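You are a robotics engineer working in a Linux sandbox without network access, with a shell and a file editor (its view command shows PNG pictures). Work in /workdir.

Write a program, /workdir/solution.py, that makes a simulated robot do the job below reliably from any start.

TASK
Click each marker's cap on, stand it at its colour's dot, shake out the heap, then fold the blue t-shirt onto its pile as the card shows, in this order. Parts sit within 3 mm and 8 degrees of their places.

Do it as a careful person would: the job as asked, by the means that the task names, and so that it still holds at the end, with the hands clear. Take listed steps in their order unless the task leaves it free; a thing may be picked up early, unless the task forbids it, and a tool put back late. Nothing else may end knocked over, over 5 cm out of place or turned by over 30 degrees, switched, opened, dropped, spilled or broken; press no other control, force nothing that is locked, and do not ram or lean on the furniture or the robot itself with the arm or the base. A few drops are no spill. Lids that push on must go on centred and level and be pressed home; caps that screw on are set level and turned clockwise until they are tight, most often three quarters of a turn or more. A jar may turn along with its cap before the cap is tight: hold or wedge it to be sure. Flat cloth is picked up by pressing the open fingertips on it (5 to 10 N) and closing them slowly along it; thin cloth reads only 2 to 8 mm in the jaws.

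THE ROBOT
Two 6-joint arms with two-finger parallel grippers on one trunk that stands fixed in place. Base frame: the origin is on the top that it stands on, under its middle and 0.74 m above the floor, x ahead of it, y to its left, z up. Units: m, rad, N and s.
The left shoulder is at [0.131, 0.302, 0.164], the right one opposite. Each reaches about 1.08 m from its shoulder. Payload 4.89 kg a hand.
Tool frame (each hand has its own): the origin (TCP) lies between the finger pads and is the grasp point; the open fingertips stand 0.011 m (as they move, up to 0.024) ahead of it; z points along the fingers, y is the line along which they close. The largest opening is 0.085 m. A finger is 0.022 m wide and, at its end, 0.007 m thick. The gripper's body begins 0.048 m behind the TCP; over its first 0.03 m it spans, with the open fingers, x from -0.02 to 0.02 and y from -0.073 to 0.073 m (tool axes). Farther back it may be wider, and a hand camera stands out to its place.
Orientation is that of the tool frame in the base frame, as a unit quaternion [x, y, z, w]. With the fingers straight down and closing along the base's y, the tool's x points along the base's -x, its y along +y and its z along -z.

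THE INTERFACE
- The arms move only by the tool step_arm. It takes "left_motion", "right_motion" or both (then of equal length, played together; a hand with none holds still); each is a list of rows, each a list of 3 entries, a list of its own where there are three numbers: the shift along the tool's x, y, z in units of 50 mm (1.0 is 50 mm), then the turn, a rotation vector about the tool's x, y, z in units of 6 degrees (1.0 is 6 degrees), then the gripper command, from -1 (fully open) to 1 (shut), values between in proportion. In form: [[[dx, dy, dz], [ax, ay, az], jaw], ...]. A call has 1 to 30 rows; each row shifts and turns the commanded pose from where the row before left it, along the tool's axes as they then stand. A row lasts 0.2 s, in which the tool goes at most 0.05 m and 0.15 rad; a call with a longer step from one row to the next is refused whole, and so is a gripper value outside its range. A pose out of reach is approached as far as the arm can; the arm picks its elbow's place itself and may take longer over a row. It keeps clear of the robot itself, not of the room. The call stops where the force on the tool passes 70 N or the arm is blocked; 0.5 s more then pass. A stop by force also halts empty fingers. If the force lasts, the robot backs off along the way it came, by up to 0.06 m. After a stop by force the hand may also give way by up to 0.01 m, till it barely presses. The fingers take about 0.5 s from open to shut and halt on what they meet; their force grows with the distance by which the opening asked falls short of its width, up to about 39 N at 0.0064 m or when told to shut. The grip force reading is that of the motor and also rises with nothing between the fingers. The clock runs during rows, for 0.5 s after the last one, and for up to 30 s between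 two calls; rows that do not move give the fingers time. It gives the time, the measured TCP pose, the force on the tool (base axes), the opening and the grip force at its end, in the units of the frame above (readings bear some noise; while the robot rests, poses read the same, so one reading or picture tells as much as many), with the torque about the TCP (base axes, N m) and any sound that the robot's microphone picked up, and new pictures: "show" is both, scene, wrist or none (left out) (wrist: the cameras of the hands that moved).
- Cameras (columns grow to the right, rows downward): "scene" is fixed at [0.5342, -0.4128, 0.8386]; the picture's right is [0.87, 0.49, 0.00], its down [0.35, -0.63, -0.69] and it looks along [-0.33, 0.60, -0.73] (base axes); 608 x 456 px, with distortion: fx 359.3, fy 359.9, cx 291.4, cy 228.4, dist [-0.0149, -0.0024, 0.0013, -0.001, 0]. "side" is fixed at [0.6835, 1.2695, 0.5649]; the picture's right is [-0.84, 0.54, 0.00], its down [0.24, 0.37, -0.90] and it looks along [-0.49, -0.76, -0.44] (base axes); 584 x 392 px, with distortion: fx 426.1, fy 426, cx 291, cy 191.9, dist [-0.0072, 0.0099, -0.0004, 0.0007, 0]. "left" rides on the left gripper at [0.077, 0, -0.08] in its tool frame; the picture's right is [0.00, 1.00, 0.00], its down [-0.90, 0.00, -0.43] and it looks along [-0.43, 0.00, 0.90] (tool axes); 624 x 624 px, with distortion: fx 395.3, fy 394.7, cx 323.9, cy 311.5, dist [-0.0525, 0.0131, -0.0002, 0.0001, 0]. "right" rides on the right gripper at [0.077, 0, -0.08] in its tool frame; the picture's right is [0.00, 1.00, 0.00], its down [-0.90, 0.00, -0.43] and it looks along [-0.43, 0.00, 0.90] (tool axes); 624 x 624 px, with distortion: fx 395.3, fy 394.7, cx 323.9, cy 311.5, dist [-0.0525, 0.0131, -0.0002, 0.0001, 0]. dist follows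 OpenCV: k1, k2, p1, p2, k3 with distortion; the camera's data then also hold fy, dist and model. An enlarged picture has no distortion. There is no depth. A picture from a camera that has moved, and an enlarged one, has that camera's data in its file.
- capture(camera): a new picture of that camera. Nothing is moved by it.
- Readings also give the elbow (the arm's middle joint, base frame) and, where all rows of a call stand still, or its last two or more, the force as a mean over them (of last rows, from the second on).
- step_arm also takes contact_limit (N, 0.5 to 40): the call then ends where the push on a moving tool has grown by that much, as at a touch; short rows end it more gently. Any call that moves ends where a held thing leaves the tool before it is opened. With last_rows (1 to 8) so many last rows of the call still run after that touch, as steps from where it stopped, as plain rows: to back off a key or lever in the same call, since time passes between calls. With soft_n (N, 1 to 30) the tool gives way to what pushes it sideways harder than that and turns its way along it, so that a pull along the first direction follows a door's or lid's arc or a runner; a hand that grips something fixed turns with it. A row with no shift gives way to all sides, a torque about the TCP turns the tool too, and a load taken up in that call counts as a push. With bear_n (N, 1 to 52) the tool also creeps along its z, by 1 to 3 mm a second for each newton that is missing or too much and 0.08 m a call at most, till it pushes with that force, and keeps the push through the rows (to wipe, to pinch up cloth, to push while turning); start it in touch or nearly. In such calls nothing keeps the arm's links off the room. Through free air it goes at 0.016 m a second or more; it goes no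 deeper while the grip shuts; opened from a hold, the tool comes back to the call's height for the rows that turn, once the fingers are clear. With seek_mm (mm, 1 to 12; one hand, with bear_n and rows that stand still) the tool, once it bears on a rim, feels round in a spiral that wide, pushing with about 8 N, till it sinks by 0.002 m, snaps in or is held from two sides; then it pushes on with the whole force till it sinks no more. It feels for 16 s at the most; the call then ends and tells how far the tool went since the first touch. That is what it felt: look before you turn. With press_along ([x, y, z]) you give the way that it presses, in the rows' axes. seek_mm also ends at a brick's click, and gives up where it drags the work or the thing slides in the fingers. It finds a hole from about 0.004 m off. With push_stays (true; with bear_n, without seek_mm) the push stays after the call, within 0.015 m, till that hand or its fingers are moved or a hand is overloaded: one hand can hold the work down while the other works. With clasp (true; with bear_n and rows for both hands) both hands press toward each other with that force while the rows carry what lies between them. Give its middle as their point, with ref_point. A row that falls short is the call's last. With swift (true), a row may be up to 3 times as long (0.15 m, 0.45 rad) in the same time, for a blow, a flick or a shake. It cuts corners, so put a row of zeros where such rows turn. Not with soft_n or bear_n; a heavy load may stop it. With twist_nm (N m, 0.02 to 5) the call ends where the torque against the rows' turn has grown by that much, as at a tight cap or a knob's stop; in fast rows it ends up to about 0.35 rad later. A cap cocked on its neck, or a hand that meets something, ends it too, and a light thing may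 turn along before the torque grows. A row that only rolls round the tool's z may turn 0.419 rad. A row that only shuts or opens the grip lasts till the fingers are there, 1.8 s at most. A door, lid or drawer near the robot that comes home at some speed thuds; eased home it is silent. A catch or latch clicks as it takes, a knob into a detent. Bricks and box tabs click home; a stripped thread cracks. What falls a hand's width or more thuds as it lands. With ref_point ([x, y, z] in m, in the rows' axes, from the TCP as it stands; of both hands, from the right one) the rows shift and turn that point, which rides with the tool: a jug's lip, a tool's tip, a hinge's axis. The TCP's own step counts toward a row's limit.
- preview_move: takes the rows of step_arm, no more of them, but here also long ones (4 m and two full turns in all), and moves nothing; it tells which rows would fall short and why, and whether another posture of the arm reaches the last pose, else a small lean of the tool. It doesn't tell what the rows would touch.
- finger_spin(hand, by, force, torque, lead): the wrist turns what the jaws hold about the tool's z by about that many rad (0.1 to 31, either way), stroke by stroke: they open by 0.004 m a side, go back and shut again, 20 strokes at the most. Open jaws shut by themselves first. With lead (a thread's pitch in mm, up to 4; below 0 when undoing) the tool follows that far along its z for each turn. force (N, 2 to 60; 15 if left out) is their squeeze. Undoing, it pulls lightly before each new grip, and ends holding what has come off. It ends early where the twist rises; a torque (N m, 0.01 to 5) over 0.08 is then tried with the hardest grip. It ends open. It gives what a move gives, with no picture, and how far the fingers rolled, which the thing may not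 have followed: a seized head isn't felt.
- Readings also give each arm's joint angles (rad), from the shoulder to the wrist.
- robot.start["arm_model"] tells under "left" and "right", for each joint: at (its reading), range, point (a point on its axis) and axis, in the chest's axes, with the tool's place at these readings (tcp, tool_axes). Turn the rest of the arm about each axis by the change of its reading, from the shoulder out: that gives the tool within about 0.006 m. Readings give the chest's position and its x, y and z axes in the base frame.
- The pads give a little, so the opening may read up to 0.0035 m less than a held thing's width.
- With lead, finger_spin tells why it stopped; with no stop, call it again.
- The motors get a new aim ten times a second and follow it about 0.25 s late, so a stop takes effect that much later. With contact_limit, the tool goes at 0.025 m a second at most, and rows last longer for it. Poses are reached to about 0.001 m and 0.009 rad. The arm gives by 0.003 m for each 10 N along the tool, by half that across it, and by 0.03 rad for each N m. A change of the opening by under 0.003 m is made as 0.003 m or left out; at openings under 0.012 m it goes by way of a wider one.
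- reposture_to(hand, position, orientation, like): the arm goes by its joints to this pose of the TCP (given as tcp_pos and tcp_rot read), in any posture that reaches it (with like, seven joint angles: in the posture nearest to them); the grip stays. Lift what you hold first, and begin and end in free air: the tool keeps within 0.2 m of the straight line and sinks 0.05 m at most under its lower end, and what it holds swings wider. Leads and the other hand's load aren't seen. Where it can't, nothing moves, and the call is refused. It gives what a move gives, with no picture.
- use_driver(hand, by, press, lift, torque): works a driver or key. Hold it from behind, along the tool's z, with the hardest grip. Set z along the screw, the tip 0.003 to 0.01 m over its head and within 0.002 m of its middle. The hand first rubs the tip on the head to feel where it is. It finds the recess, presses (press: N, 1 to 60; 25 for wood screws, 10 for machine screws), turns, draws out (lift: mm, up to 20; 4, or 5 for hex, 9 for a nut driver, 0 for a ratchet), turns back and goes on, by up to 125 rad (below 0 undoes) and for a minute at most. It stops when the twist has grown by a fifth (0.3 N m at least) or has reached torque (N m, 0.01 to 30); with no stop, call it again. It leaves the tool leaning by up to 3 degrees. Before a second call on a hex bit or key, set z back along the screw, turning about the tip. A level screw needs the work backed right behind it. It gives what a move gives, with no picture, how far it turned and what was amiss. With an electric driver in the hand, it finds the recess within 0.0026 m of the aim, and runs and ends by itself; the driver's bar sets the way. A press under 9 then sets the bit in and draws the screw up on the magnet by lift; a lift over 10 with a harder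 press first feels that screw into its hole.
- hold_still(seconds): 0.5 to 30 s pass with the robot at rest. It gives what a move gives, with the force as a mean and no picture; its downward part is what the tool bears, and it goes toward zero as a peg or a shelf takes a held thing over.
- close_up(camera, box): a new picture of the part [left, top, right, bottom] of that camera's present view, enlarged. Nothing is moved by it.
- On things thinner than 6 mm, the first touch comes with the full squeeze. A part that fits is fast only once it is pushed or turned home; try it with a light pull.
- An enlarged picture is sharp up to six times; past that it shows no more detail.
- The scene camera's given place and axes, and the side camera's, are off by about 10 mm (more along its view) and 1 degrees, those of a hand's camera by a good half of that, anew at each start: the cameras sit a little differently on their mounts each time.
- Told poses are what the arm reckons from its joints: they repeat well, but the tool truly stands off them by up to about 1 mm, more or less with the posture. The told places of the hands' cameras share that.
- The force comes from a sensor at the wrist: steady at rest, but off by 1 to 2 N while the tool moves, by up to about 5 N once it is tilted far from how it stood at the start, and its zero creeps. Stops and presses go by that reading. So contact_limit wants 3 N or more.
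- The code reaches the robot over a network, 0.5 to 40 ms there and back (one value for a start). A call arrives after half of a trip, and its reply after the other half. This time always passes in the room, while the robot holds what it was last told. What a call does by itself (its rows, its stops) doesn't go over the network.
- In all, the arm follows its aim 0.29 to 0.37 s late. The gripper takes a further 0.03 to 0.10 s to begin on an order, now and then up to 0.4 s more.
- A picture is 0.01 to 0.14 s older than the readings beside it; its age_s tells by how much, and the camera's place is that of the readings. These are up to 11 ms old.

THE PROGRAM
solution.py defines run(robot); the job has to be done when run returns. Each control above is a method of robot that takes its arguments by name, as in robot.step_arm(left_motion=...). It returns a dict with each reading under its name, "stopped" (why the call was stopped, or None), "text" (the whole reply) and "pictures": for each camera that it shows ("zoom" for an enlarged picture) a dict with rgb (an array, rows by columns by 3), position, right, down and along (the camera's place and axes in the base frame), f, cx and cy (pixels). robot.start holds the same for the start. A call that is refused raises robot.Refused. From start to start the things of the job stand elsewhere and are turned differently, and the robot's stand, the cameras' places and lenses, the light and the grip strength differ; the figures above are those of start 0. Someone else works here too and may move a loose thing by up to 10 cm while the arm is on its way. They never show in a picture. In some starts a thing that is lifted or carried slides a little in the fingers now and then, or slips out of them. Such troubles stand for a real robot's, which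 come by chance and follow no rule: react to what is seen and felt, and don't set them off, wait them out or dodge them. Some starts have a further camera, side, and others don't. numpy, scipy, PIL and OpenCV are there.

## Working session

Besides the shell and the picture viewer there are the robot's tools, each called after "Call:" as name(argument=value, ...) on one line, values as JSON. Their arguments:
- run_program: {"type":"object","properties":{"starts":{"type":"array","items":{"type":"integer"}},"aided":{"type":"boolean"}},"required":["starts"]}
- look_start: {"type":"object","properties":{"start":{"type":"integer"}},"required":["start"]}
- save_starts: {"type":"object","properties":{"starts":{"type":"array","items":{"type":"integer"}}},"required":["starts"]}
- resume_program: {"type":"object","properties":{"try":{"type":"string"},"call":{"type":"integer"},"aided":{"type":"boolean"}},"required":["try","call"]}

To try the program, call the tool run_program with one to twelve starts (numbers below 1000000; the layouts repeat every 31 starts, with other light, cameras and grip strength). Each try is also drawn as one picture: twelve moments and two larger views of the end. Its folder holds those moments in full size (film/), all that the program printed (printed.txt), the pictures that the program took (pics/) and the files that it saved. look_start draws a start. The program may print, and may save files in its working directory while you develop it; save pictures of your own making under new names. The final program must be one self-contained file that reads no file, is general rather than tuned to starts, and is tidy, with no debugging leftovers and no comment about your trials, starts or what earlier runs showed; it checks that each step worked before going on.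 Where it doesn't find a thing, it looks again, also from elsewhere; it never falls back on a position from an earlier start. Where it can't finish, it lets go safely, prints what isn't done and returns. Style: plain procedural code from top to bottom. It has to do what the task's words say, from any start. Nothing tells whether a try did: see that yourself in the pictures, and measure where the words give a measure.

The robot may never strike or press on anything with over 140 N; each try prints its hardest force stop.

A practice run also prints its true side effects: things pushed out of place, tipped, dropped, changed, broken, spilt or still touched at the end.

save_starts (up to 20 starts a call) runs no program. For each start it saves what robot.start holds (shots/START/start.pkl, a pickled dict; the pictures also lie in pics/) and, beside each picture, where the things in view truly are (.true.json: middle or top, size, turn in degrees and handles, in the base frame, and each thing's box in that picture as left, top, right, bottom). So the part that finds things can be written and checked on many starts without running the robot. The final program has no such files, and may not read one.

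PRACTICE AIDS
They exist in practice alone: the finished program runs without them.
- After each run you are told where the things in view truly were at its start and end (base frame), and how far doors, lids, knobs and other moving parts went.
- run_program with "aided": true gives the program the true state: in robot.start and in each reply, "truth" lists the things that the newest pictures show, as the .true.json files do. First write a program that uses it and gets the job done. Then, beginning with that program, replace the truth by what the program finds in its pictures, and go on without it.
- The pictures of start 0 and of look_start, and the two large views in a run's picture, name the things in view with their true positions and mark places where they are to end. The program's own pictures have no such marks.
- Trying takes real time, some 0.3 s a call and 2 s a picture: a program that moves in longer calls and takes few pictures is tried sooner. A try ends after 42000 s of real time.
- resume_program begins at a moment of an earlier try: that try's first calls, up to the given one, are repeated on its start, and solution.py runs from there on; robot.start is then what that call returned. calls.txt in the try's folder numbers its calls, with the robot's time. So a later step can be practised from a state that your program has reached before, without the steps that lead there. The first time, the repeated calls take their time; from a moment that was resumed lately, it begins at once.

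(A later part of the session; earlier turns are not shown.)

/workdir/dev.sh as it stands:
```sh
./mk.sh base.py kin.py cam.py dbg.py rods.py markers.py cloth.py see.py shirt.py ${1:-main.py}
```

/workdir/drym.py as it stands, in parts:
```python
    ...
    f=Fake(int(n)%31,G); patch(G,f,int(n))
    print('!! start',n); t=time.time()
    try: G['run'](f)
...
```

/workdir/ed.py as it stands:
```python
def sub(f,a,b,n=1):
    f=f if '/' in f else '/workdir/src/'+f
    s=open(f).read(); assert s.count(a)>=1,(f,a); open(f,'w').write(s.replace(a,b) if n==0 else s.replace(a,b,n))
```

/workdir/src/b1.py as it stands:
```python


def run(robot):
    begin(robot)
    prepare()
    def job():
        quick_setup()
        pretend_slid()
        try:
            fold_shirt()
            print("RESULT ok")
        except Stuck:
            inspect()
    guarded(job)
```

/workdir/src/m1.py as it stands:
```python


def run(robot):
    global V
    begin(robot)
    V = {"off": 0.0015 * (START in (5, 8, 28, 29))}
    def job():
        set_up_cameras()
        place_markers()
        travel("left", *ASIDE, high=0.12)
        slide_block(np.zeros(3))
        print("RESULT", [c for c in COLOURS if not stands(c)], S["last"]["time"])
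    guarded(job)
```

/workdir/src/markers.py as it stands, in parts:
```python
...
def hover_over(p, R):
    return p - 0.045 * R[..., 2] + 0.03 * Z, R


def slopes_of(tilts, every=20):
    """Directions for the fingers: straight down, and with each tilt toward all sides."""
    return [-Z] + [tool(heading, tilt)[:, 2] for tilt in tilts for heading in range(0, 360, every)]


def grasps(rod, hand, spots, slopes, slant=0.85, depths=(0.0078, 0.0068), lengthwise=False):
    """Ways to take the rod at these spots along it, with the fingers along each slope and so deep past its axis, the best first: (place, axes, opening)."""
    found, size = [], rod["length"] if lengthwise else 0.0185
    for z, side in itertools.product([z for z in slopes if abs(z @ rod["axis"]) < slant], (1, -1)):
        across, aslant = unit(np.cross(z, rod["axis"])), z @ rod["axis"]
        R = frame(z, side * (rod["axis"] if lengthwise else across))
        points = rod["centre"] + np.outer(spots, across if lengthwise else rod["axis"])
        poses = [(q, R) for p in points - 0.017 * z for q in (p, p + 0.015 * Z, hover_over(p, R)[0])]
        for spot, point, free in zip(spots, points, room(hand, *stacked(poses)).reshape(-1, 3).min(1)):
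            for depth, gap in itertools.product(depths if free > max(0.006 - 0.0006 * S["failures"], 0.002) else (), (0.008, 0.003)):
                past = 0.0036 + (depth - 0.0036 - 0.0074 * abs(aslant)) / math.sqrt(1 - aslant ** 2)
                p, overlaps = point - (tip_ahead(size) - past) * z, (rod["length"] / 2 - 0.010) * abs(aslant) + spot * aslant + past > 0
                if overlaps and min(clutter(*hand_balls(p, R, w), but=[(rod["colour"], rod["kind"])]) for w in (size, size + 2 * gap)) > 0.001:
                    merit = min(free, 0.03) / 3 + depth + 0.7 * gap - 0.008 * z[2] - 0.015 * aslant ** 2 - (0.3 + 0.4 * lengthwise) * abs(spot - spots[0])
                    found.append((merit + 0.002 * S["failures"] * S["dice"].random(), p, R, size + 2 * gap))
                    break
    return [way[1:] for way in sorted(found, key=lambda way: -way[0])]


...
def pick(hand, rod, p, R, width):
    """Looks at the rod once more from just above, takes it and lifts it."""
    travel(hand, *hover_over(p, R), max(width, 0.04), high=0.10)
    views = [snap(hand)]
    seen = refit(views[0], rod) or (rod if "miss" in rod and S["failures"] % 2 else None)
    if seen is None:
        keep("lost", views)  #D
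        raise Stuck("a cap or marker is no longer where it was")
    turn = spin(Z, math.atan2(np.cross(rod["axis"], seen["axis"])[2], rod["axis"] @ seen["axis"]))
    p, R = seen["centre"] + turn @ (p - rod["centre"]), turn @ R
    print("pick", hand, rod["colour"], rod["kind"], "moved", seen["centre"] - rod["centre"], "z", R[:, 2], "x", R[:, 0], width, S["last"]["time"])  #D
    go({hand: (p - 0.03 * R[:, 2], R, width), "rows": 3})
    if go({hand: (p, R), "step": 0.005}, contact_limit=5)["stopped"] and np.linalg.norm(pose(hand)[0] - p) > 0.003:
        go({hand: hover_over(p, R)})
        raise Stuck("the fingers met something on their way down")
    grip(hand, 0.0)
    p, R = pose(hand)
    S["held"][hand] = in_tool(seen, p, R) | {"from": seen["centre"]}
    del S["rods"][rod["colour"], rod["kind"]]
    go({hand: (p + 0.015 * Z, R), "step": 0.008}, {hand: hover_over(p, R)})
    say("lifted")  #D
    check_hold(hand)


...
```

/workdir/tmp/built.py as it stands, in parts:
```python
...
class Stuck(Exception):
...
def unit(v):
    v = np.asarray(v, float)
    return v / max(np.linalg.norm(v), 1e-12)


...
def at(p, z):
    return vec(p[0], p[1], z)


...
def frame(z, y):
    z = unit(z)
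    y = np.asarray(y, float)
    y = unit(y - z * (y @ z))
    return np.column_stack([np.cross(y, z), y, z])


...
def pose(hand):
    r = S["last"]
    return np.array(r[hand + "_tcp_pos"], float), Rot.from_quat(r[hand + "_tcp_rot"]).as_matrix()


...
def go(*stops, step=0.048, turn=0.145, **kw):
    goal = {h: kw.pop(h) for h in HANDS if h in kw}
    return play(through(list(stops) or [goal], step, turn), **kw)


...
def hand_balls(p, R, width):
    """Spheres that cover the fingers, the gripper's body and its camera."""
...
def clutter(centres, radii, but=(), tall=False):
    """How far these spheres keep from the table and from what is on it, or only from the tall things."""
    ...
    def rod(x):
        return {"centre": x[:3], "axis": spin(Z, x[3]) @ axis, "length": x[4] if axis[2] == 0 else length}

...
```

View /workdir/tmp/a.png

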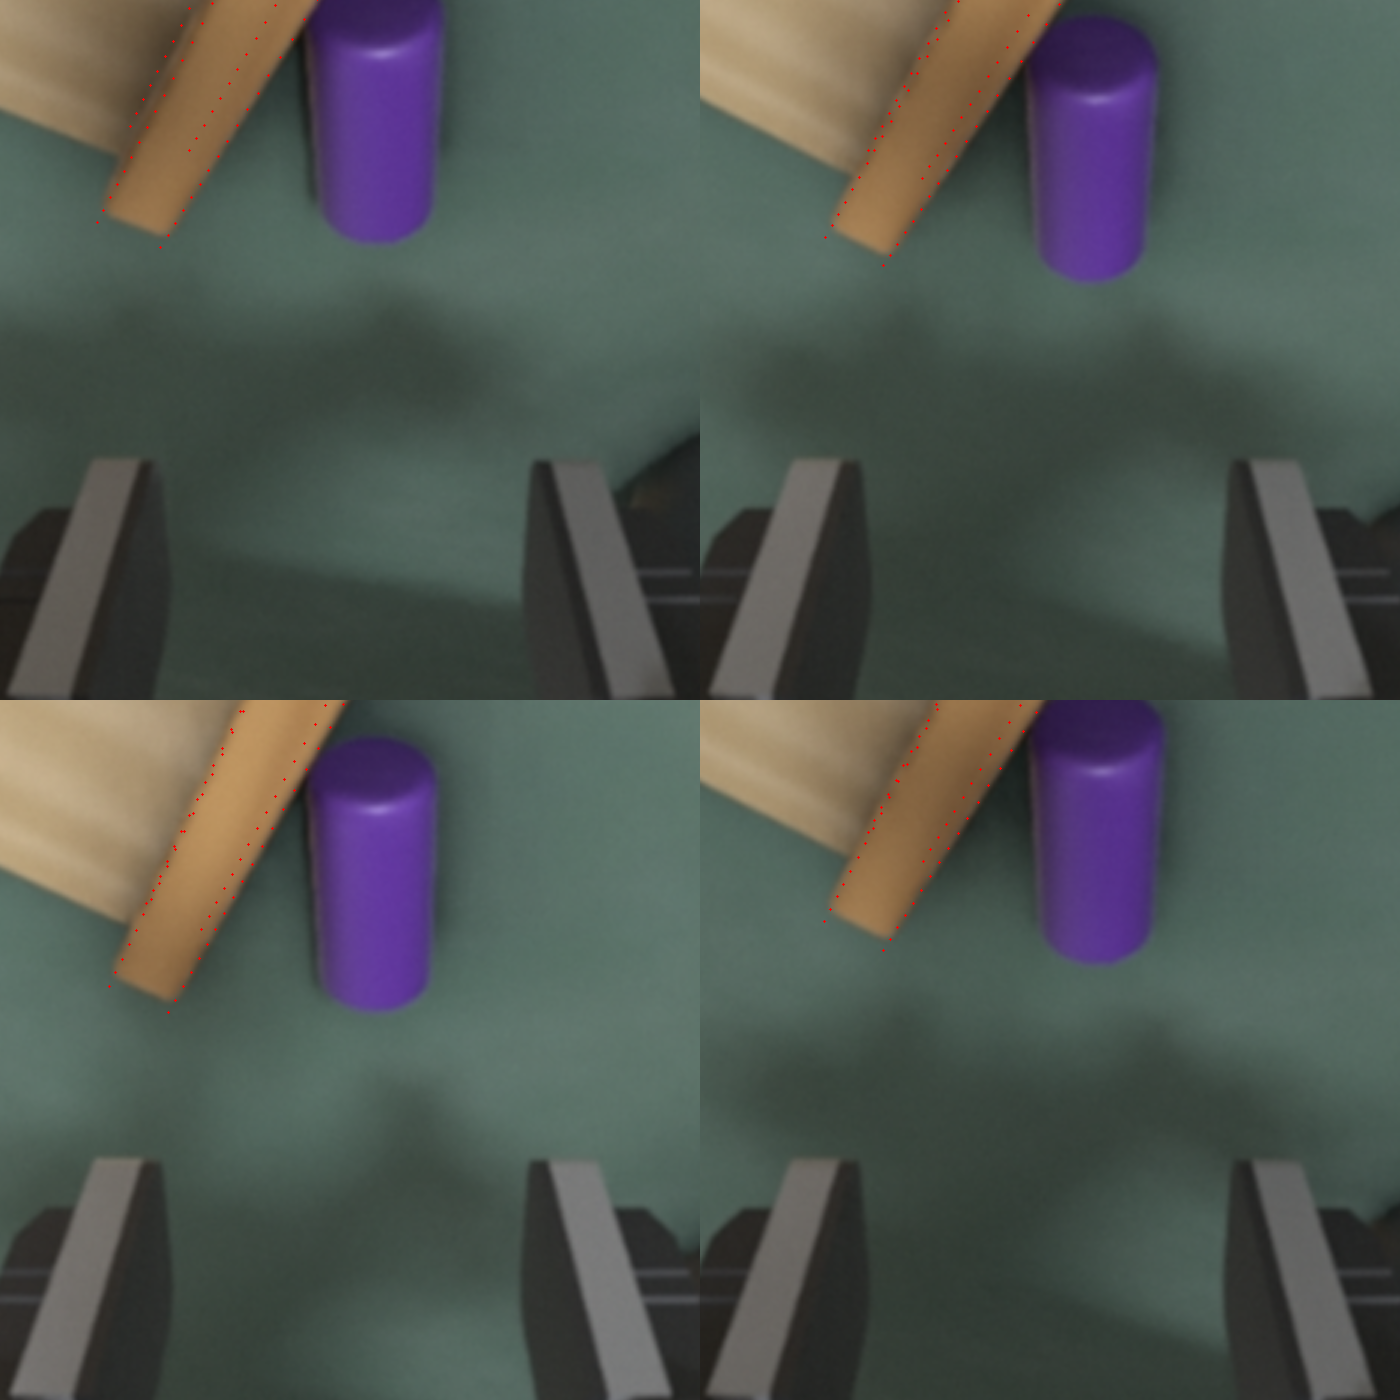

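```bash
cd /workdir && cp src/markers.py src/markers_v5.py && python - <<'E'
from ed import sub
sub('markers.py','''def slopes_of(''','''def onto(rod, z):
    """The way in which fingers that point along z come onto the rod."""
    return unit(z - (z @ at(rod["axis"], 0)) * at(rod["axis"], 0))


def slopes_of(''')
sub('markers.py','''        R = frame(z, side * (rod["axis"] if lengthwise else across))
''','''        R, coming = frame(z, side * (rod["axis"] if lengthwise else across)), np.outer([0, 0.008, 0.016], onto(rod, z))
''')
sub('markers.py','''min(clutter(*hand_balls(p, R, w), but=[(rod["colour"], rod["kind"])]) for w''','''min(clutter(*hand_balls(p - coming, R, w), but=[(rod["colour"], rod["kind"])]).min() for w''')
sub('markers.py','''    go({hand: (p - 0.03 * R[:, 2], R, width), "rows": 3})
    if go({hand: (p, R), "step": 0.005}, contact_limit=5)["stopped"] and np.linalg.norm(pose(hand)[0] - p) > 0.003:
        go({hand: hover_over(p, R)})
''','''    ready = {hand: (p - 0.028 * onto(seen, R[:, 2]), R, width), "rows": 3}
    go(ready)
    if go({hand: (p, R), "step": 0.005}, contact_limit=5)["stopped"] and np.linalg.norm(pose(hand)[0] - p) > 0.003:
        go(ready, {hand: hover_over(p, R)})
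''')
sub('markers.py','''for q in (p, p + 0.015 * Z, hover_over(p, R)[0])]''','''for q in (p, p - 0.028 * onto(rod, z), hover_over(p, R)[0])]''')
E
cat drym.py | head -40; ./dev.sh m1.py; (time timeout 550 python drym.py 15 25 0 4 13) 2>&1 | tail -40
```

```text
import sys, os, numpy as np, traceback, time, math
from fake import Fake
np.set_printoptions(precision=3,suppress=True,linewidth=200)
AX={(8,'purple'):(0.03,1,0),(25,'purple'):(-0.844,0.536,0),(21,'purple'):(0.867,-0.499,0),(9,'yellow'):(0,1,0),(5,'purple'):(1,0.1,0),(15,'purple'):(1,0,0),(16,'purple'):(1,-0.1,0),(23,'purple'):(1,0,0),(26,'purple'):(1,0,0)}
def patch(G,f,seed):
    S=G['S']; T={t['name']:t for t in f.start['truth']}; rng=np.random.default_rng(seed)
    sh=np.round((np.array(T["red marker"]["centre"]) - [0.34, -0.121, 0.017]) / 0.05) * 0.05
    world={}
    for k,c in enumerate(G['COLOURS']):
        world[c,'marker']=dict(colour=c,kind='marker',length=0.1,level=True,miss=0,centre=np.array(T[c+' marker']['centre'])-[0,0.016,0],axis=G['Y'].copy())
        t=T.get(c+' marker cap')
        a=-G['Z'] if t['tilt']==0 else G['unit'](AX[seed%31,c]) if (seed%31,c) in AX else G['flat'](rng.uniform(0,6.28))
        world[c,'cap']=dict(colour=c,kind='cap',length=0.042,miss=0,level=t['tilt'] in (0,90,91),centre=np.array(t['centre']),axis=a)
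    def setup():
        S['dots']={c:np.array([0.1475,0.048+0.04*k,0.049])+sh for k,c in enumerate(G['COLOURS'])}
        G['place_room'](G['dots_middle']())
        G['park']('left'); G['park']('right')
    def find(views,colours):
        world.update(S['rods'])
        return {k:r for k,r in world.items() if k[0] in colours and (k[1]=='capped' or (k[0],'capped') not in world)}
    def block(): S['block moved']=G['at'](G['dots_middle']()-[0.1475,0.108,0]-S['shift'],0)
    if os.environ.get('CASE')=='77':
        world.pop(('yellow','marker')); world.pop(('yellow','cap'))
        world['yellow','capped']=dict(colour='yellow',kind='capped',length=0.142,level=True,miss=0,centre=np.array([0.454,-0.12,0.018])+sh,axis=G['Y'].copy())
        world['purple','marker']['centre']=np.array([0.43,-0.135,0.018])+sh
    if os.environ.get('CASE')=='sandwich':
        for c,x in zip(G['COLOURS'],(0.36,0.38,0.40,0.42)): world[c,'marker']['centre']=np.array([x,-0.137,0.018])+sh
    drag=G['make_room']
    def drag2(rod):
        world.update(S['rods'])
        drag(rod); key,shift=S['drag']
        world[key]=dict(world[key],centre=world[key]['centre']+shift)
    G.update(set_up_cameras=setup,find_rods=find,refit=lambda v,rod: rod,mouth_side=lambda cap: rng.choice([1,-1]),find_block=block,find_dots=lambda v:{},make_room=drag2)
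    G['tinted']=lambda rgb,c: np.ones(len(rgb))
    step=f.step_arm
    f.step_arm=lambda **k: dict(step(**k),heard='snap')
if __name__=='__main__':
  for n in sys.argv[1:]:
    os.environ['START']=n
    G={}
[lifted] t=221.1 wall=9 | l [-0.1, 0.9, 0.3] F[0.0, 0.0, 0.0] w0.0850 | r [0.395, -0.182, 0.108] F[0.0, 0.0, 0.0] w0.0188
[carry] t=226.9 wall=9 | l [-0.1, 0.9, 0.3] F[0.0, 0.0, 0.0] w0.0850 | r [0.267, 0.068, 0.181] F[0.0, 0.0, 0.0] w0.0188
   truth carry {'corners': [[0.122, 0.828, -0.034], [0.087, 0.959, -0.033], [-0.063, 0.897, -0.03], [-0.048, 0.75, -0.036]], 'top_z': 0.088, 'own_corners': [[0.016, 0.776, -0.038], [-0.001, 0.853, -0.039], [0.121, 0.872, -0.039], [-0.052, 0.798, -0.037]], 'lies_open': 0.17, 'neck': [0.076, 0.948, -0.038]}
dots []
sunk [ 0.    -0.     0.045] [0. 0. 0.]
stands purple 1.0 ([0.395, -0.221, 0.017], 90) [0.119 0.068 0.049]
stand green 0.025520508075688772 150
pick right green capped moved [0. 0. 0.] z [-0.    -0.342 -0.94 ] x [ 0.     0.94  -0.342] 0.0345 239.8
[lifted] t=244.6 wall=10 | l [-0.1, 0.9, 0.3] F[0.0, 0.0, 0.0] w0.0850 | r [0.292, -0.182, 0.108] F[0.0, 0.0, 0.0] w0.0188
[carry] t=249.4 wall=10 | l [-0.1, 0.9, 0.3] F[0.0, 0.0, 0.0] w0.0850 | r [0.264, 0.019, 0.181] F[0.0, 0.0, 0.0] w0.0188
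   truth carry {'corners': [[0.122, 0.828, -0.034], [0.087, 0.959, -0.033], [-0.063, 0.897, -0.03], [-0.048, 0.75, -0.036]], 'top_z': 0.088, 'own_corners': [[0.016, 0.776, -0.038], [-0.001, 0.853, -0.039], [0.121, 0.872, -0.039], [-0.052, 0.798, -0.037]], 'lies_open': 0.17, 'neck': [0.076, 0.948, -0.038]}
dots []
sunk [-0.     0.     0.045] [0. 0. 0.]
stands green 1.0 ([0.285, -0.221, 0.017], 90) [0.119 0.028 0.049]
stand yellow 0.025520508075688772 150
pick right yellow capped moved [0. 0. 0.] z [-0.    -0.342 -0.94 ] x [ 0.     0.94  -0.342] 0.0345 262.7
[lifted] t=267.5 wall=10 | l [-0.1, 0.9, 0.3] F[0.0, 0.0, 0.0] w0.0850 | r [0.45, -0.182, 0.108] F[0.0, 0.0, 0.0] w0.0188
[carry] t=272.3 wall=10 | l [-0.1, 0.9, 0.3] F[0.0, 0.0, 0.0] w0.0850 | r [0.264, -0.021, 0.181] F[0.0, 0.0, 0.0] w0.0188
   truth carry {'corners': [[0.122, 0.828, -0.034], [0.087, 0.959, -0.033], [-0.063, 0.897, -0.03], [-0.048, 0.75, -0.036]], 'top_z': 0.088, 'own_corners': [[0.016, 0.776, -0.038], [-0.001, 0.853, -0.039], [0.121, 0.872, -0.039], [-0.052, 0.798, -0.037]], 'lies_open': 0.17, 'neck': [0.076, 0.948, -0.038]}
dots []
sunk [-0.     0.     0.045] [0. 0. 0.]
stands yellow 1.0 ([0.45, -0.221, 0.017], 90) [ 0.119 -0.012  0.049]
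stand red 0.025520508075688772 150
pick right red capped moved [0. 0. 0.] z [-0.    -0.342 -0.94 ] x [ 0.     0.94  -0.342] 0.0345 285.6
[lifted] t=290.4 wall=11 | l [-0.1, 0.9, 0.3] F[0.0, 0.0, 0.0] w0.0850 | r [0.34, -0.182, 0.108] F[0.0, 0.0, 0.0] w0.0188
[carry] t=295.2 wall=11 | l [-0.1, 0.9, 0.3] F[0.0, 0.0, 0.0] w0.0850 | r [0.264, -0.061, 0.181] F[0.0, 0.0, 0.0] w0.0188
   truth carry {'corners': [[0.122, 0.828, -0.034], [0.087, 0.959, -0.033], [-0.063, 0.897, -0.03], [-0.048, 0.75, -0.036]], 'top_z': 0.088, 'own_corners': [[0.016, 0.776, -0.038], [-0.001, 0.853, -0.039], [0.121, 0.872, -0.039], [-0.052, 0.798, -0.037]], 'lies_open': 0.17, 'neck': [0.076, 0.948, -0.038]}
dots []
sunk [-0.     0.     0.045] [0. 0. 0.]
stands red 1.0 ([0.34, -0.221, 0.017], 90) [ 0.119 -0.052  0.049]
stands red 1.0 ([0.34, -0.221, 0.017], 90) [ 0.119 -0.052  0.049]
stands yellow 1.0 ([0.45, -0.221, 0.017], 90) [ 0.119 -0.012  0.049]
stands green 1.0 ([0.285, -0.221, 0.017], 90) [0.119 0.028 0.049]
stands purple 1.0 ([0.395, -0.221, 0.017], 90) [0.119 0.068 0.049]
RESULT [] 307.4
!! time 307.4 11

real	1m12.956s
user	1m12.882s
sys	0m0.114s
```

```bash
cd /workdir && sed -i "s/(15,'purple'):(1,0,0)/(15,'purple'):(0.9,0.43,0)/" drym.py && (timeout 560 python drym.py $(seq 0 15) > tmp/d1.txt 2>&1 &  timeout 560 python drym.py $(seq 16 30) > tmp/d2.txt 2>&1; wait); cat tmp/d1.txt tmp/d2.txt | grep -E "^RESULT|STUCK|CRASH|^drag|!! start|Trace" | cut -c1-110 | tr '\n' ' ' | sed 's/!! start/\n/g'
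```

```text
 0 RESULT [] 300.4 
 1 RESULT [] 322.2 
 2 RESULT [] 329.2 
 3 RESULT [] 351.3 
 4 RESULT [] 358.5 
 5 RESULT [] 314.9 
 6 RESULT [] 289.4 
 7 RESULT [] 293.2 
 8 RESULT [] 344.3 
 9 RESULT [] 357.4 
 10 RESULT [] 324.6 
 11 RESULT [] 349.4 
 12 RESULT [] 329.2 
 13 RESULT [] 307.4 
 14 RESULT [] 323.3 
 15 RESULT [] 336.5 
 16 RESULT [] 332.2 
 17 RESULT [] 325.5 
 18 RESULT [] 331.8 
 19 RESULT [] 349.8 
 20 RESULT [] 280.6 
 21 RESULT [] 321.7 
 22 RESULT [] 361.5 
 23 RESULT [] 371.0 
 24 RESULT [] 320.6 
 25 RESULT [] 331.5 
 26 RESULT [] 362.7 
 27 RESULT [] 315.4 
 28 RESULT [] 322.2 
 29 RESULT [] 361.4 
 30 RESULT [] 309.5 
```

```bash
cd /workdir && ./dev.sh b1.py; timeout 300 python dry2.py 4 13 3 2>&1 | grep -E "STUCK|CRASH|time|start|Trace"; ./dev.sh
```

```text
!! start 4
!! time 314.8
!! start 13
!! time 321.6
!! start 3
!! time 291.1
```

Call:
run_program(starts=[281,288,292,302,308,294,270,262,407,414,405,424], aided=true)

```text
start 281: the program ran to its end; ended at 774 s after 384 calls; force stops 0; side effects: none; picture: runs/093_start281/film.png
truly, at the start (base frame, m): red marker middle [0.39, -0.071, 0.017], turned 105.0 degrees; yellow marker middle [0.5, -0.071, 0.017], turned 105.0 degrees; green marker middle [0.335, -0.071, 0.017], turned 105.0 degrees; purple marker middle [0.445, -0.071, 0.017], turned 105.0 degrees; red marker cap middle [0.225, 0.04, 0.019], turned -49.0 degrees; yellow marker cap middle [0.143, 0.018, 0.019], turned 164.0 degrees; green marker cap middle [0.289, -0.096, 0.019], turned 138.0 degrees; purple marker cap middle [0.189, -0.084, 0.019], turned 59.0 degrees; blue t-shirt middle [0.11, 1.012, -0.005], its own corners (two of the hem, then the upper outer ends) [[0.102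, 0.932, -0.038], [0.088, 1.009, -0.039], [0.21, 1.023, -0.039], [0.034, 0.956, -0.037]], the middle of its top edge [0.168, 1.102, -0.038], 17% lying open; folded blue t-shirt middle [0.4, 0.131, 0.04], turned 91.0 degrees; folded blue t-shirt middle [0.392, 0.126, 0.019], turned 89.0 degrees; class board middle [0.335, 0.048, 0.011], turned 90.0 degrees; marker block middle [0.177, 0.158, 0.029], turned 90.0 degrees
truly, at the end (base frame, m): red marker middle [0.17, 0.099, 0.083], turned -29.0 degrees; yellow marker middle [0.17, 0.138, 0.083], turned -30.0 degrees; green marker middle [0.169, 0.179, 0.083], turned -29.0 degrees; purple marker middle [0.168, 0.218, 0.083], turned 1.0 degrees; red marker cap middle [0.17, 0.099, 0.138], turned 75.0 degrees; yellow marker cap middle [0.17, 0.138, 0.138], turned -132.0 degrees; green marker cap middle [0.169, 0.179, 0.138], turned -118.0 degrees; purple marker cap middle [0.168, 0.218, 0.138], turned 75.0 degrees; blue t-shirt middle [0.4, 0.131, 0.063], its own corners (two of the hem, then the upper outer ends) [[0.315, 0.06, 0.064], [0.311, 0.191, 0.059], [0.369, 0.06, 0.073], [0.357, 0.189, 0.061]], the middle of its top edge [0.28, 0.125, 0.048], 27% lying open

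start 288: the program ran to its end; ended at 896 s after 434 calls; force stops 0; side effects: none; picture: runs/093_start288/film.png
truly, at the start (base frame, m): red marker middle [0.34, -0.021, 0.017], turned 105.0 degrees; yellow marker middle [0.45, -0.021, 0.017], turned 105.0 degrees; green marker middle [0.285, -0.021, 0.017], turned 105.0 degrees; purple marker middle [0.395, -0.021, 0.017], turned 105.0 degrees; red marker cap middle [0.183, -0.015, 0.018], turned -169.0 degrees; yellow marker cap middle [0.026, 0.076, 0.01], turned -1.0 degrees; green marker cap middle [0.237, -0.048, 0.018], turned 147.0 degrees; purple marker cap middle [0.092, -0.055, 0.018], turned 51.0 degrees; blue t-shirt middle [-0.004, 1.051, -0.005], its own corners (two of the hem, then the upper outer ends) [[-0.005, 0.971, -0.038], [-0.026, 1.046, -0.039], [0.095, 1.071, -0.039], [-0.074, 0.989, -0.037]], the middle of its top edge [0.046, 1.146, -0.038], 17% lying open; folded blue t-shirt middle [0.35, 0.181, 0.04], turned 91.0 degrees; folded blue t-shirt middle [0.342, 0.176, 0.019], turned 89.0 degrees; class board middle [0.285, 0.098, 0.011], turned 90.0 degrees
truly, at the end (base frame, m): red marker middle [0.121, 0.149, 0.083], turned -26.0 degrees; yellow marker middle [0.12, 0.189, 0.083], turned -29.0 degrees; green marker middle [0.121, 0.228, 0.083], turned -29.0 degrees; purple marker middle [0.12, 0.269, 0.083], turned 1.0 degrees; red marker cap middle [0.121, 0.149, 0.138], turned 76.0 degrees; yellow marker cap middle [0.119, 0.189, 0.138], turned -130.0 degrees; green marker cap middle [0.121, 0.228, 0.138], turned 72.0 degrees; purple marker cap middle [0.12, 0.269, 0.138], turned 128.0 degrees; blue t-shirt middle [0.354, 0.178, 0.064],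 its own corners (two of the hem, then the upper outer ends) [[0.25, 0.129, 0.06], [0.293, 0.235, 0.065], [0.321, 0.124, 0.067], [0.318, 0.241, 0.064]], the middle of its top edge [0.233, 0.175, 0.053], 27% lying open

start 292: the program ran to its end; ended at 837 s after 391 calls; force stops 0; side effects: none; picture: runs/093_start292/film.png
truly, at the start (base frame, m): red marker middle [0.34, -0.221, 0.017], turned 104.0 degrees; yellow marker middle [0.45, -0.221, 0.017], turned 104.0 degrees; green marker middle [0.285, -0.221, 0.017], turned 104.0 degrees; purple marker middle [0.395, -0.221, 0.017], turned 104.0 degrees; red marker cap middle [0.249, -0.187, 0.019], turned -38.0 degrees; yellow marker cap middle [0.175, -0.146, 0.019], turned 115.0 degrees; green marker cap middle [0.239, -0.286, 0.019], turned -7.0 degrees; purple marker cap middle [0.166, -0.249, 0.019], turned -95.0 degrees; blue t-shirt middle [0.022, 0.857, -0.005], its own corners (two of the hem, then the upper outer ends) [[0.016, 0.776, -0.038], [-0.001, 0.853, -0.039], [0.121, 0.872, -0.039], [-0.052, 0.798, -0.037]], the middle of its top edge [0.076, 0.948, -0.038], 17% lying open; folded blue t-shirt middle [0.35, -0.019, 0.04], turned 91.0 degrees; folded blue t-shirt middle [0.342, -0.024, 0.019], turned 89.0 degrees; class board middle [0.285, -0.102, 0.011], turned 90.0 degrees
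truly, at the end (base frame, m): red marker middle [0.119, -0.053, 0.083], turned -29.0 degrees; yellow marker middle [0.119, -0.012, 0.083], turned -29.0 degrees; green marker middle [0.119, 0.028, 0.083], turned -33.0 degrees; purple marker middle [0.119, 0.067, 0.083], turned -2.0 degrees; red marker cap middle [0.119, -0.053, 0.138], turned -120.0 degrees; yellow marker cap middle [0.119, -0.012, 0.138], turned -135.0 degrees; green marker cap middle [0.119, 0.028, 0.138], turned 76.0 degrees; purple marker cap middle [0.119, 0.067, 0.138], turned -75.0 degrees; blue t-shirt middle [0.345, -0.025, 0.064], its own corners (two of the hem, then the upper outer ends) [[0.268, -0.034, 0.06], [0.27, 0.005, 0.066], [0.299, -0.083, 0.07], [0.285, -0.018, 0.055]], the middle of its top edge [0.226, -0.017, 0.043], 26% lying open; rag middle [0.099, 1.064, -0.015], its own corners [[0.035, 1.041, -0.032], [0.099, 0.982, -0.021], [0.046, 1.025, 0.019], [0.112, 1.176, -0.039]], 21% lying open; folded blue t-shirt middle [0.35, -0.02, 0.04], turned 91.0 degrees; class board middle [0.285, -0.102, 0.011], turned 90.0 degrees; folded blue t-shirt middle [0.342, -0.024, 0.019], turned 89.0 degrees

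start 302: the program ran to its end; ended at 930 s after 433 calls; force stops 0; side effects: none; picture: runs/093_start302/film.png
truly, at the start (base frame, m): red marker middle [0.34, -0.021, 0.017], turned 105.0 degrees; yellow marker middle [0.45, -0.021, 0.017], turned 105.0 degrees; green marker middle [0.285, -0.021, 0.017], turned 105.0 degrees; purple marker middle [0.395, -0.021, 0.017], turned 105.0 degrees; red marker cap middle [0.206, -0.005, 0.019], turned -121.0 degrees; yellow marker cap middle [0.112, 0.04, 0.019], turned -88.0 degrees; green marker cap middle [0.139, -0.09, 0.019], turned 165.0 degrees; purple marker cap middle [0.093, -0.131, 0.009], turned -88.0 degrees; blue t-shirt middle [0.017, 1.054, -0.005], its own corners (two of the hem, then the upper outer ends) [[0.004, 0.974, -0.038], [-0.006, 1.052, -0.039], [0.117, 1.059, -0.039], [-0.062, 1.002, -0.037]], the middle of its top edge [0.079, 1.14, -0.038], 17% lying open; folded blue t-shirt middle [0.35, 0.181, 0.04], turned 91.0 degrees; folded blue t-shirt middle [0.342, 0.176, 0.019], turned 89.0 degrees; class board middle [0.285, 0.098, 0.011], turned 90.0 degrees; marker block middle [0.127, 0.208, 0.029], turned 90.0 degrees
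truly, at the end (base frame, m): red marker middle [0.119, 0.147, 0.083], turned -29.0 degrees; yellow marker middle [0.119, 0.187, 0.083], turned -16.0 degrees; green marker middle [0.119, 0.226, 0.083], turned -30.0 degrees; purple marker middle [0.118, 0.267, 0.083], turned 1.0 degrees; red marker cap middle [0.119, 0.147, 0.138], turned -120.0 degrees; yellow marker cap middle [0.119, 0.187, 0.138], turned -33.0 degrees; green marker cap middle [0.119, 0.226, 0.138], turned -143.0 degrees; purple marker cap middle [0.118, 0.267, 0.138], turned 45.0 degrees; blue t-shirt middle [0.356, 0.178, 0.062], its own corners (two of the hem, then the upper outer ends) [[0.263, 0.123, 0.064], [0.321, 0.229, 0.061], [0.332, 0.119, 0.07], [0.318, 0.232, 0.066]], the middle of its top edge [0.23, 0.174, 0.057], 28% lying open

start 308: the program ran to its end; ended at 924 s after 441 calls; force stops 0; side effects: none; picture: runs/093_start308/film.png
truly, at the start (base frame, m): red marker middle [0.34, -0.171, 0.017], turned 105.0 degrees; yellow marker middle [0.45, -0.171, 0.017], turned 105.0 degrees; green marker middle [0.285, -0.171, 0.017], turned 105.0 degrees; purple marker middle [0.395, -0.171, 0.017], turned 105.0 degrees; red marker cap middle [0.21, -0.132, 0.03], turned -90.0 degrees; yellow marker cap middle [0.147, -0.161, 0.019], turned -10.0 degrees; green marker cap middle [0.245, -0.192, 0.019], turned -134.0 degrees; purple marker cap middle [0.167, -0.244, 0.019], turned 10.0 degrees; blue t-shirt middle [0.071, 0.912, -0.005], its own corners (two of the hem, then the upper outer ends) [[0.07, 0.832, -0.038], [0.048, 0.907, -0.039], [0.169, 0.933, -0.039], [0.0, 0.849, -0.037]], the middle of its top edge [0.119, 1.007, -0.038], 17%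 lying open; folded blue t-shirt middle [0.35, 0.031, 0.04], turned 91.0 degrees; folded blue t-shirt middle [0.342, 0.026, 0.019], turned 89.0 degrees; class board middle [0.285, -0.052, 0.011], turned 90.0 degrees; marker block middle [0.127, 0.058, 0.029], turned 90.0 degrees
truly, at the end (base frame, m): red marker middle [0.119, -0.002, 0.083], turned -31.0 degrees; yellow marker middle [0.119, 0.038, 0.083], turned -30.0 degrees; green marker middle [0.118, 0.079, 0.083], turned -30.0 degrees; purple marker middle [0.118, 0.119, 0.083], turned 8.0 degrees; red marker cap middle [0.119, -0.002, 0.138], turned -134.0 degrees; yellow marker cap middle [0.119, 0.038, 0.138], turned 98.0 degrees; green marker cap middle [0.118, 0.079, 0.138], turned 60.0 degrees; purple marker cap middle [0.118, 0.119, 0.138], turned 111.0 degrees; blue t-shirt middle [0.352, 0.019, 0.064], its own corners (two of the hem, then the upper outer ends) [[0.243, -0.004, 0.063], [0.295, 0.107, 0.06], [0.344, -0.034, 0.07], [0.306, 0.026, 0.055]], the middle of its top edge [0.24, 0.016, 0.07], 26% lying open; rag middle [0.099, 1.114, -0.015], its own corners [[0.035, 1.091, -0.032], [0.099, 1.032, -0.021], [0.046, 1.075, 0.019], [0.112, 1.226, -0.039]], 21% lying open; class board middle [0.285, -0.052, 0.011], turned 90.0 degrees; folded blue t-shirt middle [0.35, 0.03, 0.04], turned 91.0 degrees

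start 294: the program ran to its end; ended at 1270 s after 616 calls; force stops 0; side effects: none; picture: runs/093_start294/film.png
truly, at the start (base frame, m): red marker middle [0.34, -0.121, 0.017], turned 104.0 degrees; yellow marker middle [0.45, -0.121, 0.017], turned 104.0 degrees; green marker middle [0.285, -0.121, 0.017], turned 104.0 degrees; purple marker middle [0.395, -0.121, 0.017], turned 104.0 degrees; red marker cap middle [0.228, -0.108, 0.018], turned 91.0 degrees; yellow marker cap middle [0.054, -0.105, 0.009], turned 58.0 degrees; green marker cap middle [0.216, -0.193, 0.019], turned 85.0 degrees; purple marker cap middle [0.121, -0.236, 0.01], turned -61.0 degrees; blue t-shirt middle [0.066, 0.956, -0.005], its own corners (two of the hem, then the upper outer ends) [[0.063, 0.875, -0.038], [0.043, 0.951, -0.039], [0.164, 0.974, -0.039], [-0.006, 0.894, -0.037]], the middle of its top edge [0.116, 1.049, -0.038], 17% lying open; folded blue t-shirt middle [0.35, 0.081, 0.04], turned 91.0 degrees; folded blue t-shirt middle [0.342, 0.076, 0.019], turned 89.0 degrees; class board middle [0.285, -0.002, 0.011], turned 90.0 degrees
truly, at the end (base frame, m): red marker middle [0.117, 0.049, 0.083], turned -31.0 degrees; yellow marker middle [0.117, 0.088, 0.083], turned -28.0 degrees; green marker middle [0.117, 0.13, 0.083], turned -30.0 degrees; purple marker middle [0.116, 0.169, 0.083], turned 1.0 degrees; red marker cap middle [0.117, 0.049, 0.138], turned -135.0 degrees; yellow marker cap middle [0.117, 0.088, 0.138], turned -47.0 degrees; green marker cap middle [0.117, 0.13, 0.138], turned -89.0 degrees; purple marker cap middle [0.116, 0.169, 0.138], turned -104.0 degrees; blue t-shirt middle [0.367, 0.084, 0.065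], its own corners (two of the hem, then the upper outer ends) [[0.256, 0.064, 0.057], [0.293, 0.172, 0.065], [0.354, 0.043, 0.07], [0.329, 0.135, 0.068]], the middle of its top edge [0.266, 0.075, 0.063], 25% lying open

start 270: the program ran to its end; ended at 941 s after 456 calls; force stops 0; side effects: none; picture: runs/093_start270/film.png
truly, at the start (base frame, m): red marker middle [0.34, -0.021, 0.017], turned 105.0 degrees; yellow marker middle [0.45, -0.021, 0.017], turned 105.0 degrees; green marker middle [0.285, -0.021, 0.017], turned 105.0 degrees; purple marker middle [0.395, -0.021, 0.017], turned 105.0 degrees; red marker cap middle [0.25, 0.001, 0.019], turned 178.0 degrees; yellow marker cap middle [0.176, 0.099, 0.019], turned 95.0 degrees; green marker cap middle [0.21, -0.052, 0.03], turned -90.0 degrees; purple marker cap middle [0.112, -0.061, 0.019], turned 93.0 degrees; blue t-shirt middle [0.002, 1.05, -0.005], its own corners (two of the hem, then the upper outer ends) [[-0.014, 0.971, -0.038], [-0.021, 1.049, -0.039], [0.103, 1.051, -0.039], [-0.079, 1.001, -0.037]], the middle of its top edge [0.068, 1.134, -0.038], 17% lying open; folded blue t-shirt middle [0.35, 0.181, 0.04], turned 91.0 degrees; folded blue t-shirt middle [0.342, 0.176, 0.019], turned 89.0 degrees; class board middle [0.285, 0.098, 0.011], turned 90.0 degrees; marker block middle [0.127, 0.208, 0.029], turned 90.0 degrees
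truly, at the end (base frame, m): red marker middle [0.12, 0.148, 0.083], turned -29.0 degrees; yellow marker middle [0.12, 0.188, 0.083], turned -29.0 degrees; green marker middle [0.12, 0.228, 0.083], turned -30.0 degrees; purple marker middle [0.119, 0.268, 0.083], turned 0.0 degrees; red marker cap middle [0.12, 0.148, 0.138], turned 61.0 degrees; yellow marker cap middle [0.12, 0.188, 0.138], turned 46.0 degrees; green marker cap middle [0.12, 0.228, 0.138], turned -45.0 degrees; purple marker cap middle [0.119, 0.268, 0.138], turned -127.0 degrees; blue t-shirt middle [0.355, 0.178, 0.064], its own corners (two of the hem, then the upper outer ends) [[0.26, 0.149, 0.058], [0.262, 0.249, 0.059], [0.311, 0.128, 0.068], [0.305, 0.195, 0.057]], the middle of its top edge [0.234, 0.16, 0.054], 27% lying open

start 262: the program ran to its end; ended at 822 s after 390 calls; force stops 0; side effects: none; picture: runs/093_start262/film.png
truly, at the start (base frame, m): red marker middle [0.34, -0.221, 0.017], turned 105.0 degrees; yellow marker middle [0.45, -0.221, 0.017], turned 105.0 degrees; green marker middle [0.285, -0.221, 0.017], turned 105.0 degrees; purple marker middle [0.395, -0.221, 0.017], turned 105.0 degrees; red marker cap middle [0.21, -0.182, 0.03], turned -90.0 degrees; yellow marker cap middle [0.149, -0.137, 0.019], turned 156.0 degrees; green marker cap middle [0.192, -0.266, 0.019], turned 11.0 degrees; purple marker cap middle [0.176, -0.231, 0.019], turned -56.0 degrees; blue t-shirt middle [-0.017, 0.86, -0.005], its own corners (two of the hem, then the upper outer ends) [[-0.024, 0.78, -0.038], [-0.04, 0.857, -0.039], [0.083, 0.873, -0.039], [-0.092, 0.803, -0.037]], the middle of its top edge [0.039, 0.95, -0.038], 17% lying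 open; folded blue t-shirt middle [0.35, -0.019, 0.04], turned 91.0 degrees; folded blue t-shirt middle [0.342, -0.024, 0.019], turned 89.0 degrees; class board middle [0.285, -0.102, 0.011], turned 90.0 degrees; marker block middle [0.127, 0.008, 0.029], turned 90.0 degrees
truly, at the end (base frame, m): red marker middle [0.119, -0.051, 0.083], turned -30.0 degrees; yellow marker middle [0.118, -0.011, 0.083], turned -33.0 degrees; green marker middle [0.118, 0.029, 0.083], turned -31.0 degrees; purple marker middle [0.118, 0.067, 0.083], turned 0.0 degrees; red marker cap middle [0.119, -0.051, 0.138], turned -165.0 degrees; yellow marker cap middle [0.118, -0.011, 0.138], turned -104.0 degrees; green marker cap middle [0.118, 0.029, 0.138], turned 46.0 degrees; purple marker cap middle [0.118, 0.067, 0.138], turned -87.0 degrees; blue t-shirt middle [0.351, -0.031, 0.064], its own corners (two of the hem, then the upper outer ends) [[0.262, -0.052, 0.056], [0.294, 0.014, 0.059], [0.32, -0.082, 0.065], [0.299, -0.025, 0.056]], the middle of its top edge [0.237, -0.024, 0.062], 26% lying open; rag middle [0.099, 1.064, -0.015], its own corners [[0.035, 1.041, -0.032], [0.099, 0.982, -0.021], [0.046, 1.025, 0.019], [0.112, 1.176, -0.039]], 21% lying open; folded blue t-shirt middle [0.351, -0.023, 0.04], turned 91.0 degrees; class board middle [0.285, -0.102, 0.011], turned 90.0 degrees; folded blue t-shirt middle [0.342, -0.028, 0.019], turned 89.0 degrees

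start 407: the program ran to its end; ended at 1004 s after 480 calls; force stops 0; side effects: none; picture: runs/093_start407/film.png
truly, at the start (base frame, m): red marker middle [0.34, -0.021, 0.017], turned 105.0 degrees; yellow marker middle [0.45, -0.021, 0.017], turned 105.0 degrees; green marker middle [0.285, -0.021, 0.017], turned 105.0 degrees; purple marker middle [0.395, -0.021, 0.017], turned 105.0 degrees; red marker cap middle [0.179, -0.015, 0.019], turned -179.0 degrees; yellow marker cap middle [0.12, 0.053, 0.019], turned 173.0 degrees; green marker cap middle [0.21, -0.052, 0.03], turned -90.0 degrees; purple marker cap middle [0.109, -0.055, 0.019], turned 76.0 degrees; blue t-shirt middle [-0.03, 1.029, -0.005], its own corners (two of the hem, then the upper outer ends) [[-0.036, 0.948, -0.038], [-0.053, 1.025, -0.039], [0.069, 1.044, -0.039], [-0.104, 0.97, -0.037]], the middle of its top edge [0.024, 1.12, -0.038], 17% lying open; folded blue t-shirt middle [0.35, 0.181, 0.04], turned 91.0 degrees; folded blue t-shirt middle [0.342, 0.176, 0.019], turned 89.0 degrees; class board middle [0.285, 0.098, 0.011], turned 90.0 degrees; marker block middle [0.127, 0.208, 0.029], turned 90.0 degrees
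truly, at the end (base frame, m): red marker middle [0.118, 0.148, 0.083], turned -27.0 degrees; yellow marker middle [0.118, 0.188, 0.083], turned -30.0 degrees; green marker middle [0.119, 0.229, 0.083], turned -36.0 degrees; purple marker middle [0.118, 0.269, 0.083], turned 1.0 degrees; red marker cap middle [0.118, 0.148, 0.138], turned 45.0 degrees; yellow marker cap middle [0.118, 0.188, 0.138], turned -134.0 degrees; green marker cap middle [0.119, 0.229, 0.138], turned 135.0 degrees; purple marker cap middle [0.118, 0.269, 0.138], turned -140.0 degrees; blue t-shirt middle [0.349, 0.173, 0.063], its own corners (two of the hem, then the upper outer ends) [[0.27, 0.152, 0.061], [0.257, 0.209, 0.06], [0.332, 0.125, 0.071], [0.283, 0.182, 0.056]], the middle of its top edge [0.227, 0.175, 0.05], 27% lying open

start 414: the program ran to its end; ended at 1213 s after 551 calls; force stops 0; side effects: none; picture: runs/093_start414/film.png
truly, at the start (base frame, m): red marker middle [0.34, -0.021, 0.017], turned 105.0 degrees; yellow marker middle [0.45, -0.021, 0.017], turned 105.0 degrees; green marker middle [0.285, -0.021, 0.017], turned 105.0 degrees; purple marker middle [0.395, -0.021, 0.017], turned 105.0 degrees; red marker cap middle [0.16, 0.089, 0.019], turned 120.0 degrees; yellow marker cap middle [0.11, 0.078, 0.019], turned -112.0 degrees; green marker cap middle [0.247, -0.061, 0.019], turned 97.0 degrees; purple marker cap middle [0.09, -0.077, 0.019], turned 57.0 degrees; blue t-shirt middle [0.059, 1.055, -0.005], its own corners (two of the hem, then the upper outer ends) [[0.063, 0.974, -0.038], [0.037, 1.048, -0.039], [0.155, 1.081, -0.039], [-0.007, 0.987, -0.037]], the middle of its top edge [0.101, 1.152, -0.038], 17%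 lying open; folded blue t-shirt middle [0.35, 0.181, 0.04], turned 91.0 degrees; folded blue t-shirt middle [0.342, 0.176, 0.019], turned 89.0 degrees; class board middle [0.285, 0.098, 0.011], turned 90.0 degrees
truly, at the end (base frame, m): red marker middle [0.12, 0.149, 0.083], turned -28.0 degrees; yellow marker middle [0.12, 0.19, 0.083], turned -36.0 degrees; green marker middle [0.12, 0.229, 0.083], turned -30.0 degrees; purple marker middle [0.119, 0.27, 0.083], turned -2.0 degrees; red marker cap middle [0.12, 0.149, 0.138], turned -134.0 degrees; yellow marker cap middle [0.12, 0.19, 0.138], turned -102.0 degrees; green marker cap middle [0.12, 0.229, 0.138], turned -120.0 degrees; purple marker cap middle [0.119, 0.27, 0.138], turned -105.0 degrees; blue t-shirt middle [0.244, 0.578, 0.005], its own corners (two of the hem, then the upper outer ends) [[0.246, 0.829, 0.002], [-0.033, 0.718, 0.009], [0.322, 0.639, 0.011], [0.494, 0.531, 0.003]], the middle of its top edge [0.323, 0.362, 0.008], 67% lying open

start 405: the program ran to its end; ended at 769 s after 376 calls; force stops 0; side effects: none; picture: runs/093_start405/film.png
truly, at the start (base frame, m): red marker middle [0.39, -0.071, 0.017], turned 105.0 degrees; yellow marker middle [0.5, -0.071, 0.017], turned 105.0 degrees; green marker middle [0.335, -0.071, 0.017], turned 105.0 degrees; purple marker middle [0.445, -0.071, 0.017], turned 105.0 degrees; red marker cap middle [0.225, 0.04, 0.019], turned -49.0 degrees; yellow marker cap middle [0.143, 0.018, 0.019], turned 164.0 degrees; green marker cap middle [0.289, -0.096, 0.019], turned 138.0 degrees; purple marker cap middle [0.189, -0.084, 0.019], turned 59.0 degrees; blue t-shirt middle [0.11, 1.012, -0.005],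 its own corners (two of the hem, then the upper outer ends) [[0.102, 0.932, -0.038], [0.088, 1.009, -0.039], [0.21, 1.023, -0.039], [0.034, 0.956, -0.037]], the middle of its top edge [0.168, 1.102, -0.038], 17% lying open; folded blue t-shirt middle [0.4, 0.131, 0.04], turned 91.0 degrees; class board middle [0.335, 0.048, 0.011], turned 90.0 degrees; folded blue t-shirt middle [0.392, 0.126, 0.019], turned 89.0 degrees; marker block middle [0.177, 0.158, 0.029], turned 90.0 degrees
truly, at the end (base frame, m): red marker middle [0.17, 0.098, 0.083], turned -30.0 degrees; yellow marker middle [0.17, 0.139, 0.083], turned -29.0 degrees; green marker middle [0.169, 0.179, 0.083], turned -30.0 degrees; purple marker middle [0.17, 0.218, 0.083], turned -11.0 degrees; red marker cap middle [0.17, 0.098, 0.138], turned 85.0 degrees; yellow marker cap middle [0.17, 0.139, 0.138], turned 45.0 degrees; green marker cap middle [0.169, 0.179, 0.138], turned 60.0 degrees; purple marker cap middle [0.17, 0.218, 0.138], turned 67.0 degrees; blue t-shirt middle [0.404, 0.128, 0.063], its own corners (two of the hem, then the upper outer ends) [[0.318, 0.088, 0.061], [0.343, 0.19, 0.066], [0.386, 0.069, 0.067], [0.38, 0.182, 0.063]], the middle of its top edge [0.288, 0.131, 0.057], 28% lying open

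start 424: the program ran to its end; ended at 764 s after 381 calls; force stops 0; side effects: none; picture: runs/093_start424/film.png
truly, at the start (base frame, m): red marker middle [0.34, -0.221, 0.017], turned 105.0 degrees; yellow marker middle [0.45, -0.221, 0.017], turned 105.0 degrees; green marker middle [0.285, -0.221, 0.017], turned 105.0 degrees; purple marker middle [0.395, -0.221, 0.017], turned 105.0 degrees; red marker cap middle [0.192, -0.212, 0.019], turned 143.0 degrees; yellow marker cap middle [0.101, -0.113, 0.019], turned 103.0 degrees; green marker cap middle [0.193, -0.274, 0.019], turned 59.0 degrees; purple marker cap middle [0.079, -0.29, 0.017], turned -152.0 degrees; blue t-shirt middle [0.068, 0.851, -0.005], its own corners (two of the hem, then the upper outer ends) [[0.064, 0.77, -0.038], [0.045, 0.846, -0.039], [0.166, 0.868, -0.039], [-0.005, 0.79, -0.037]], the middle of its top edge [0.119, 0.944, -0.038], 17% lying open; folded blue t-shirt middle [0.35, -0.019, 0.04], turned 91.0 degrees; folded blue t-shirt middle [0.342, -0.024, 0.019], turned 89.0 degrees; class board middle [0.285, -0.102, 0.011], turned 90.0 degrees; marker block middle [0.127, 0.008, 0.029], turned 90.0 degrees
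truly, at the end (base frame, m): red marker middle [0.119, -0.053, 0.083], turned -30.0 degrees; yellow marker middle [0.119, -0.011, 0.083], turned -32.0 degrees; green marker middle [0.119, 0.029, 0.083], turned -28.0 degrees; purple marker middle [0.118, 0.068, 0.083], turned -1.0 degrees; red marker cap middle [0.119, -0.053, 0.138], turned 38.0 degrees; yellow marker cap middle [0.119, -0.011, 0.138], turned 76.0 degrees; green marker cap middle [0.119, 0.029, 0.138], turned -105.0 degrees; purple marker cap middle [0.118, 0.068, 0.138], turned -135.0 degrees; blue t-shirt middle [0.35, -0.017, 0.063], its own corners (two of the hem, then the upper outer ends) [[0.279, -0.042, 0.062], [0.268, 0.059, 0.063], [0.322, -0.076, 0.068], [0.278, -0.026, 0.056]], the middle of its top edge [0.233, -0.031, 0.052], 28% lying open; rag middle [0.099, 1.064, -0.015], its own corners [[0.035, 1.041, -0.032], [0.099, 0.982, -0.021], [0.046, 1.025, 0.019], [0.112, 1.176, -0.039]], 21% lying open; folded blue t-shirt middle [0.35, -0.023, 0.04], turned 90.0 degrees; class board middle [0.285, -0.102, 0.011], turned 90.0 degrees; folded blue t-shirt middle [0.341, -0.026, 0.019], turned 87.0 degrees
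```

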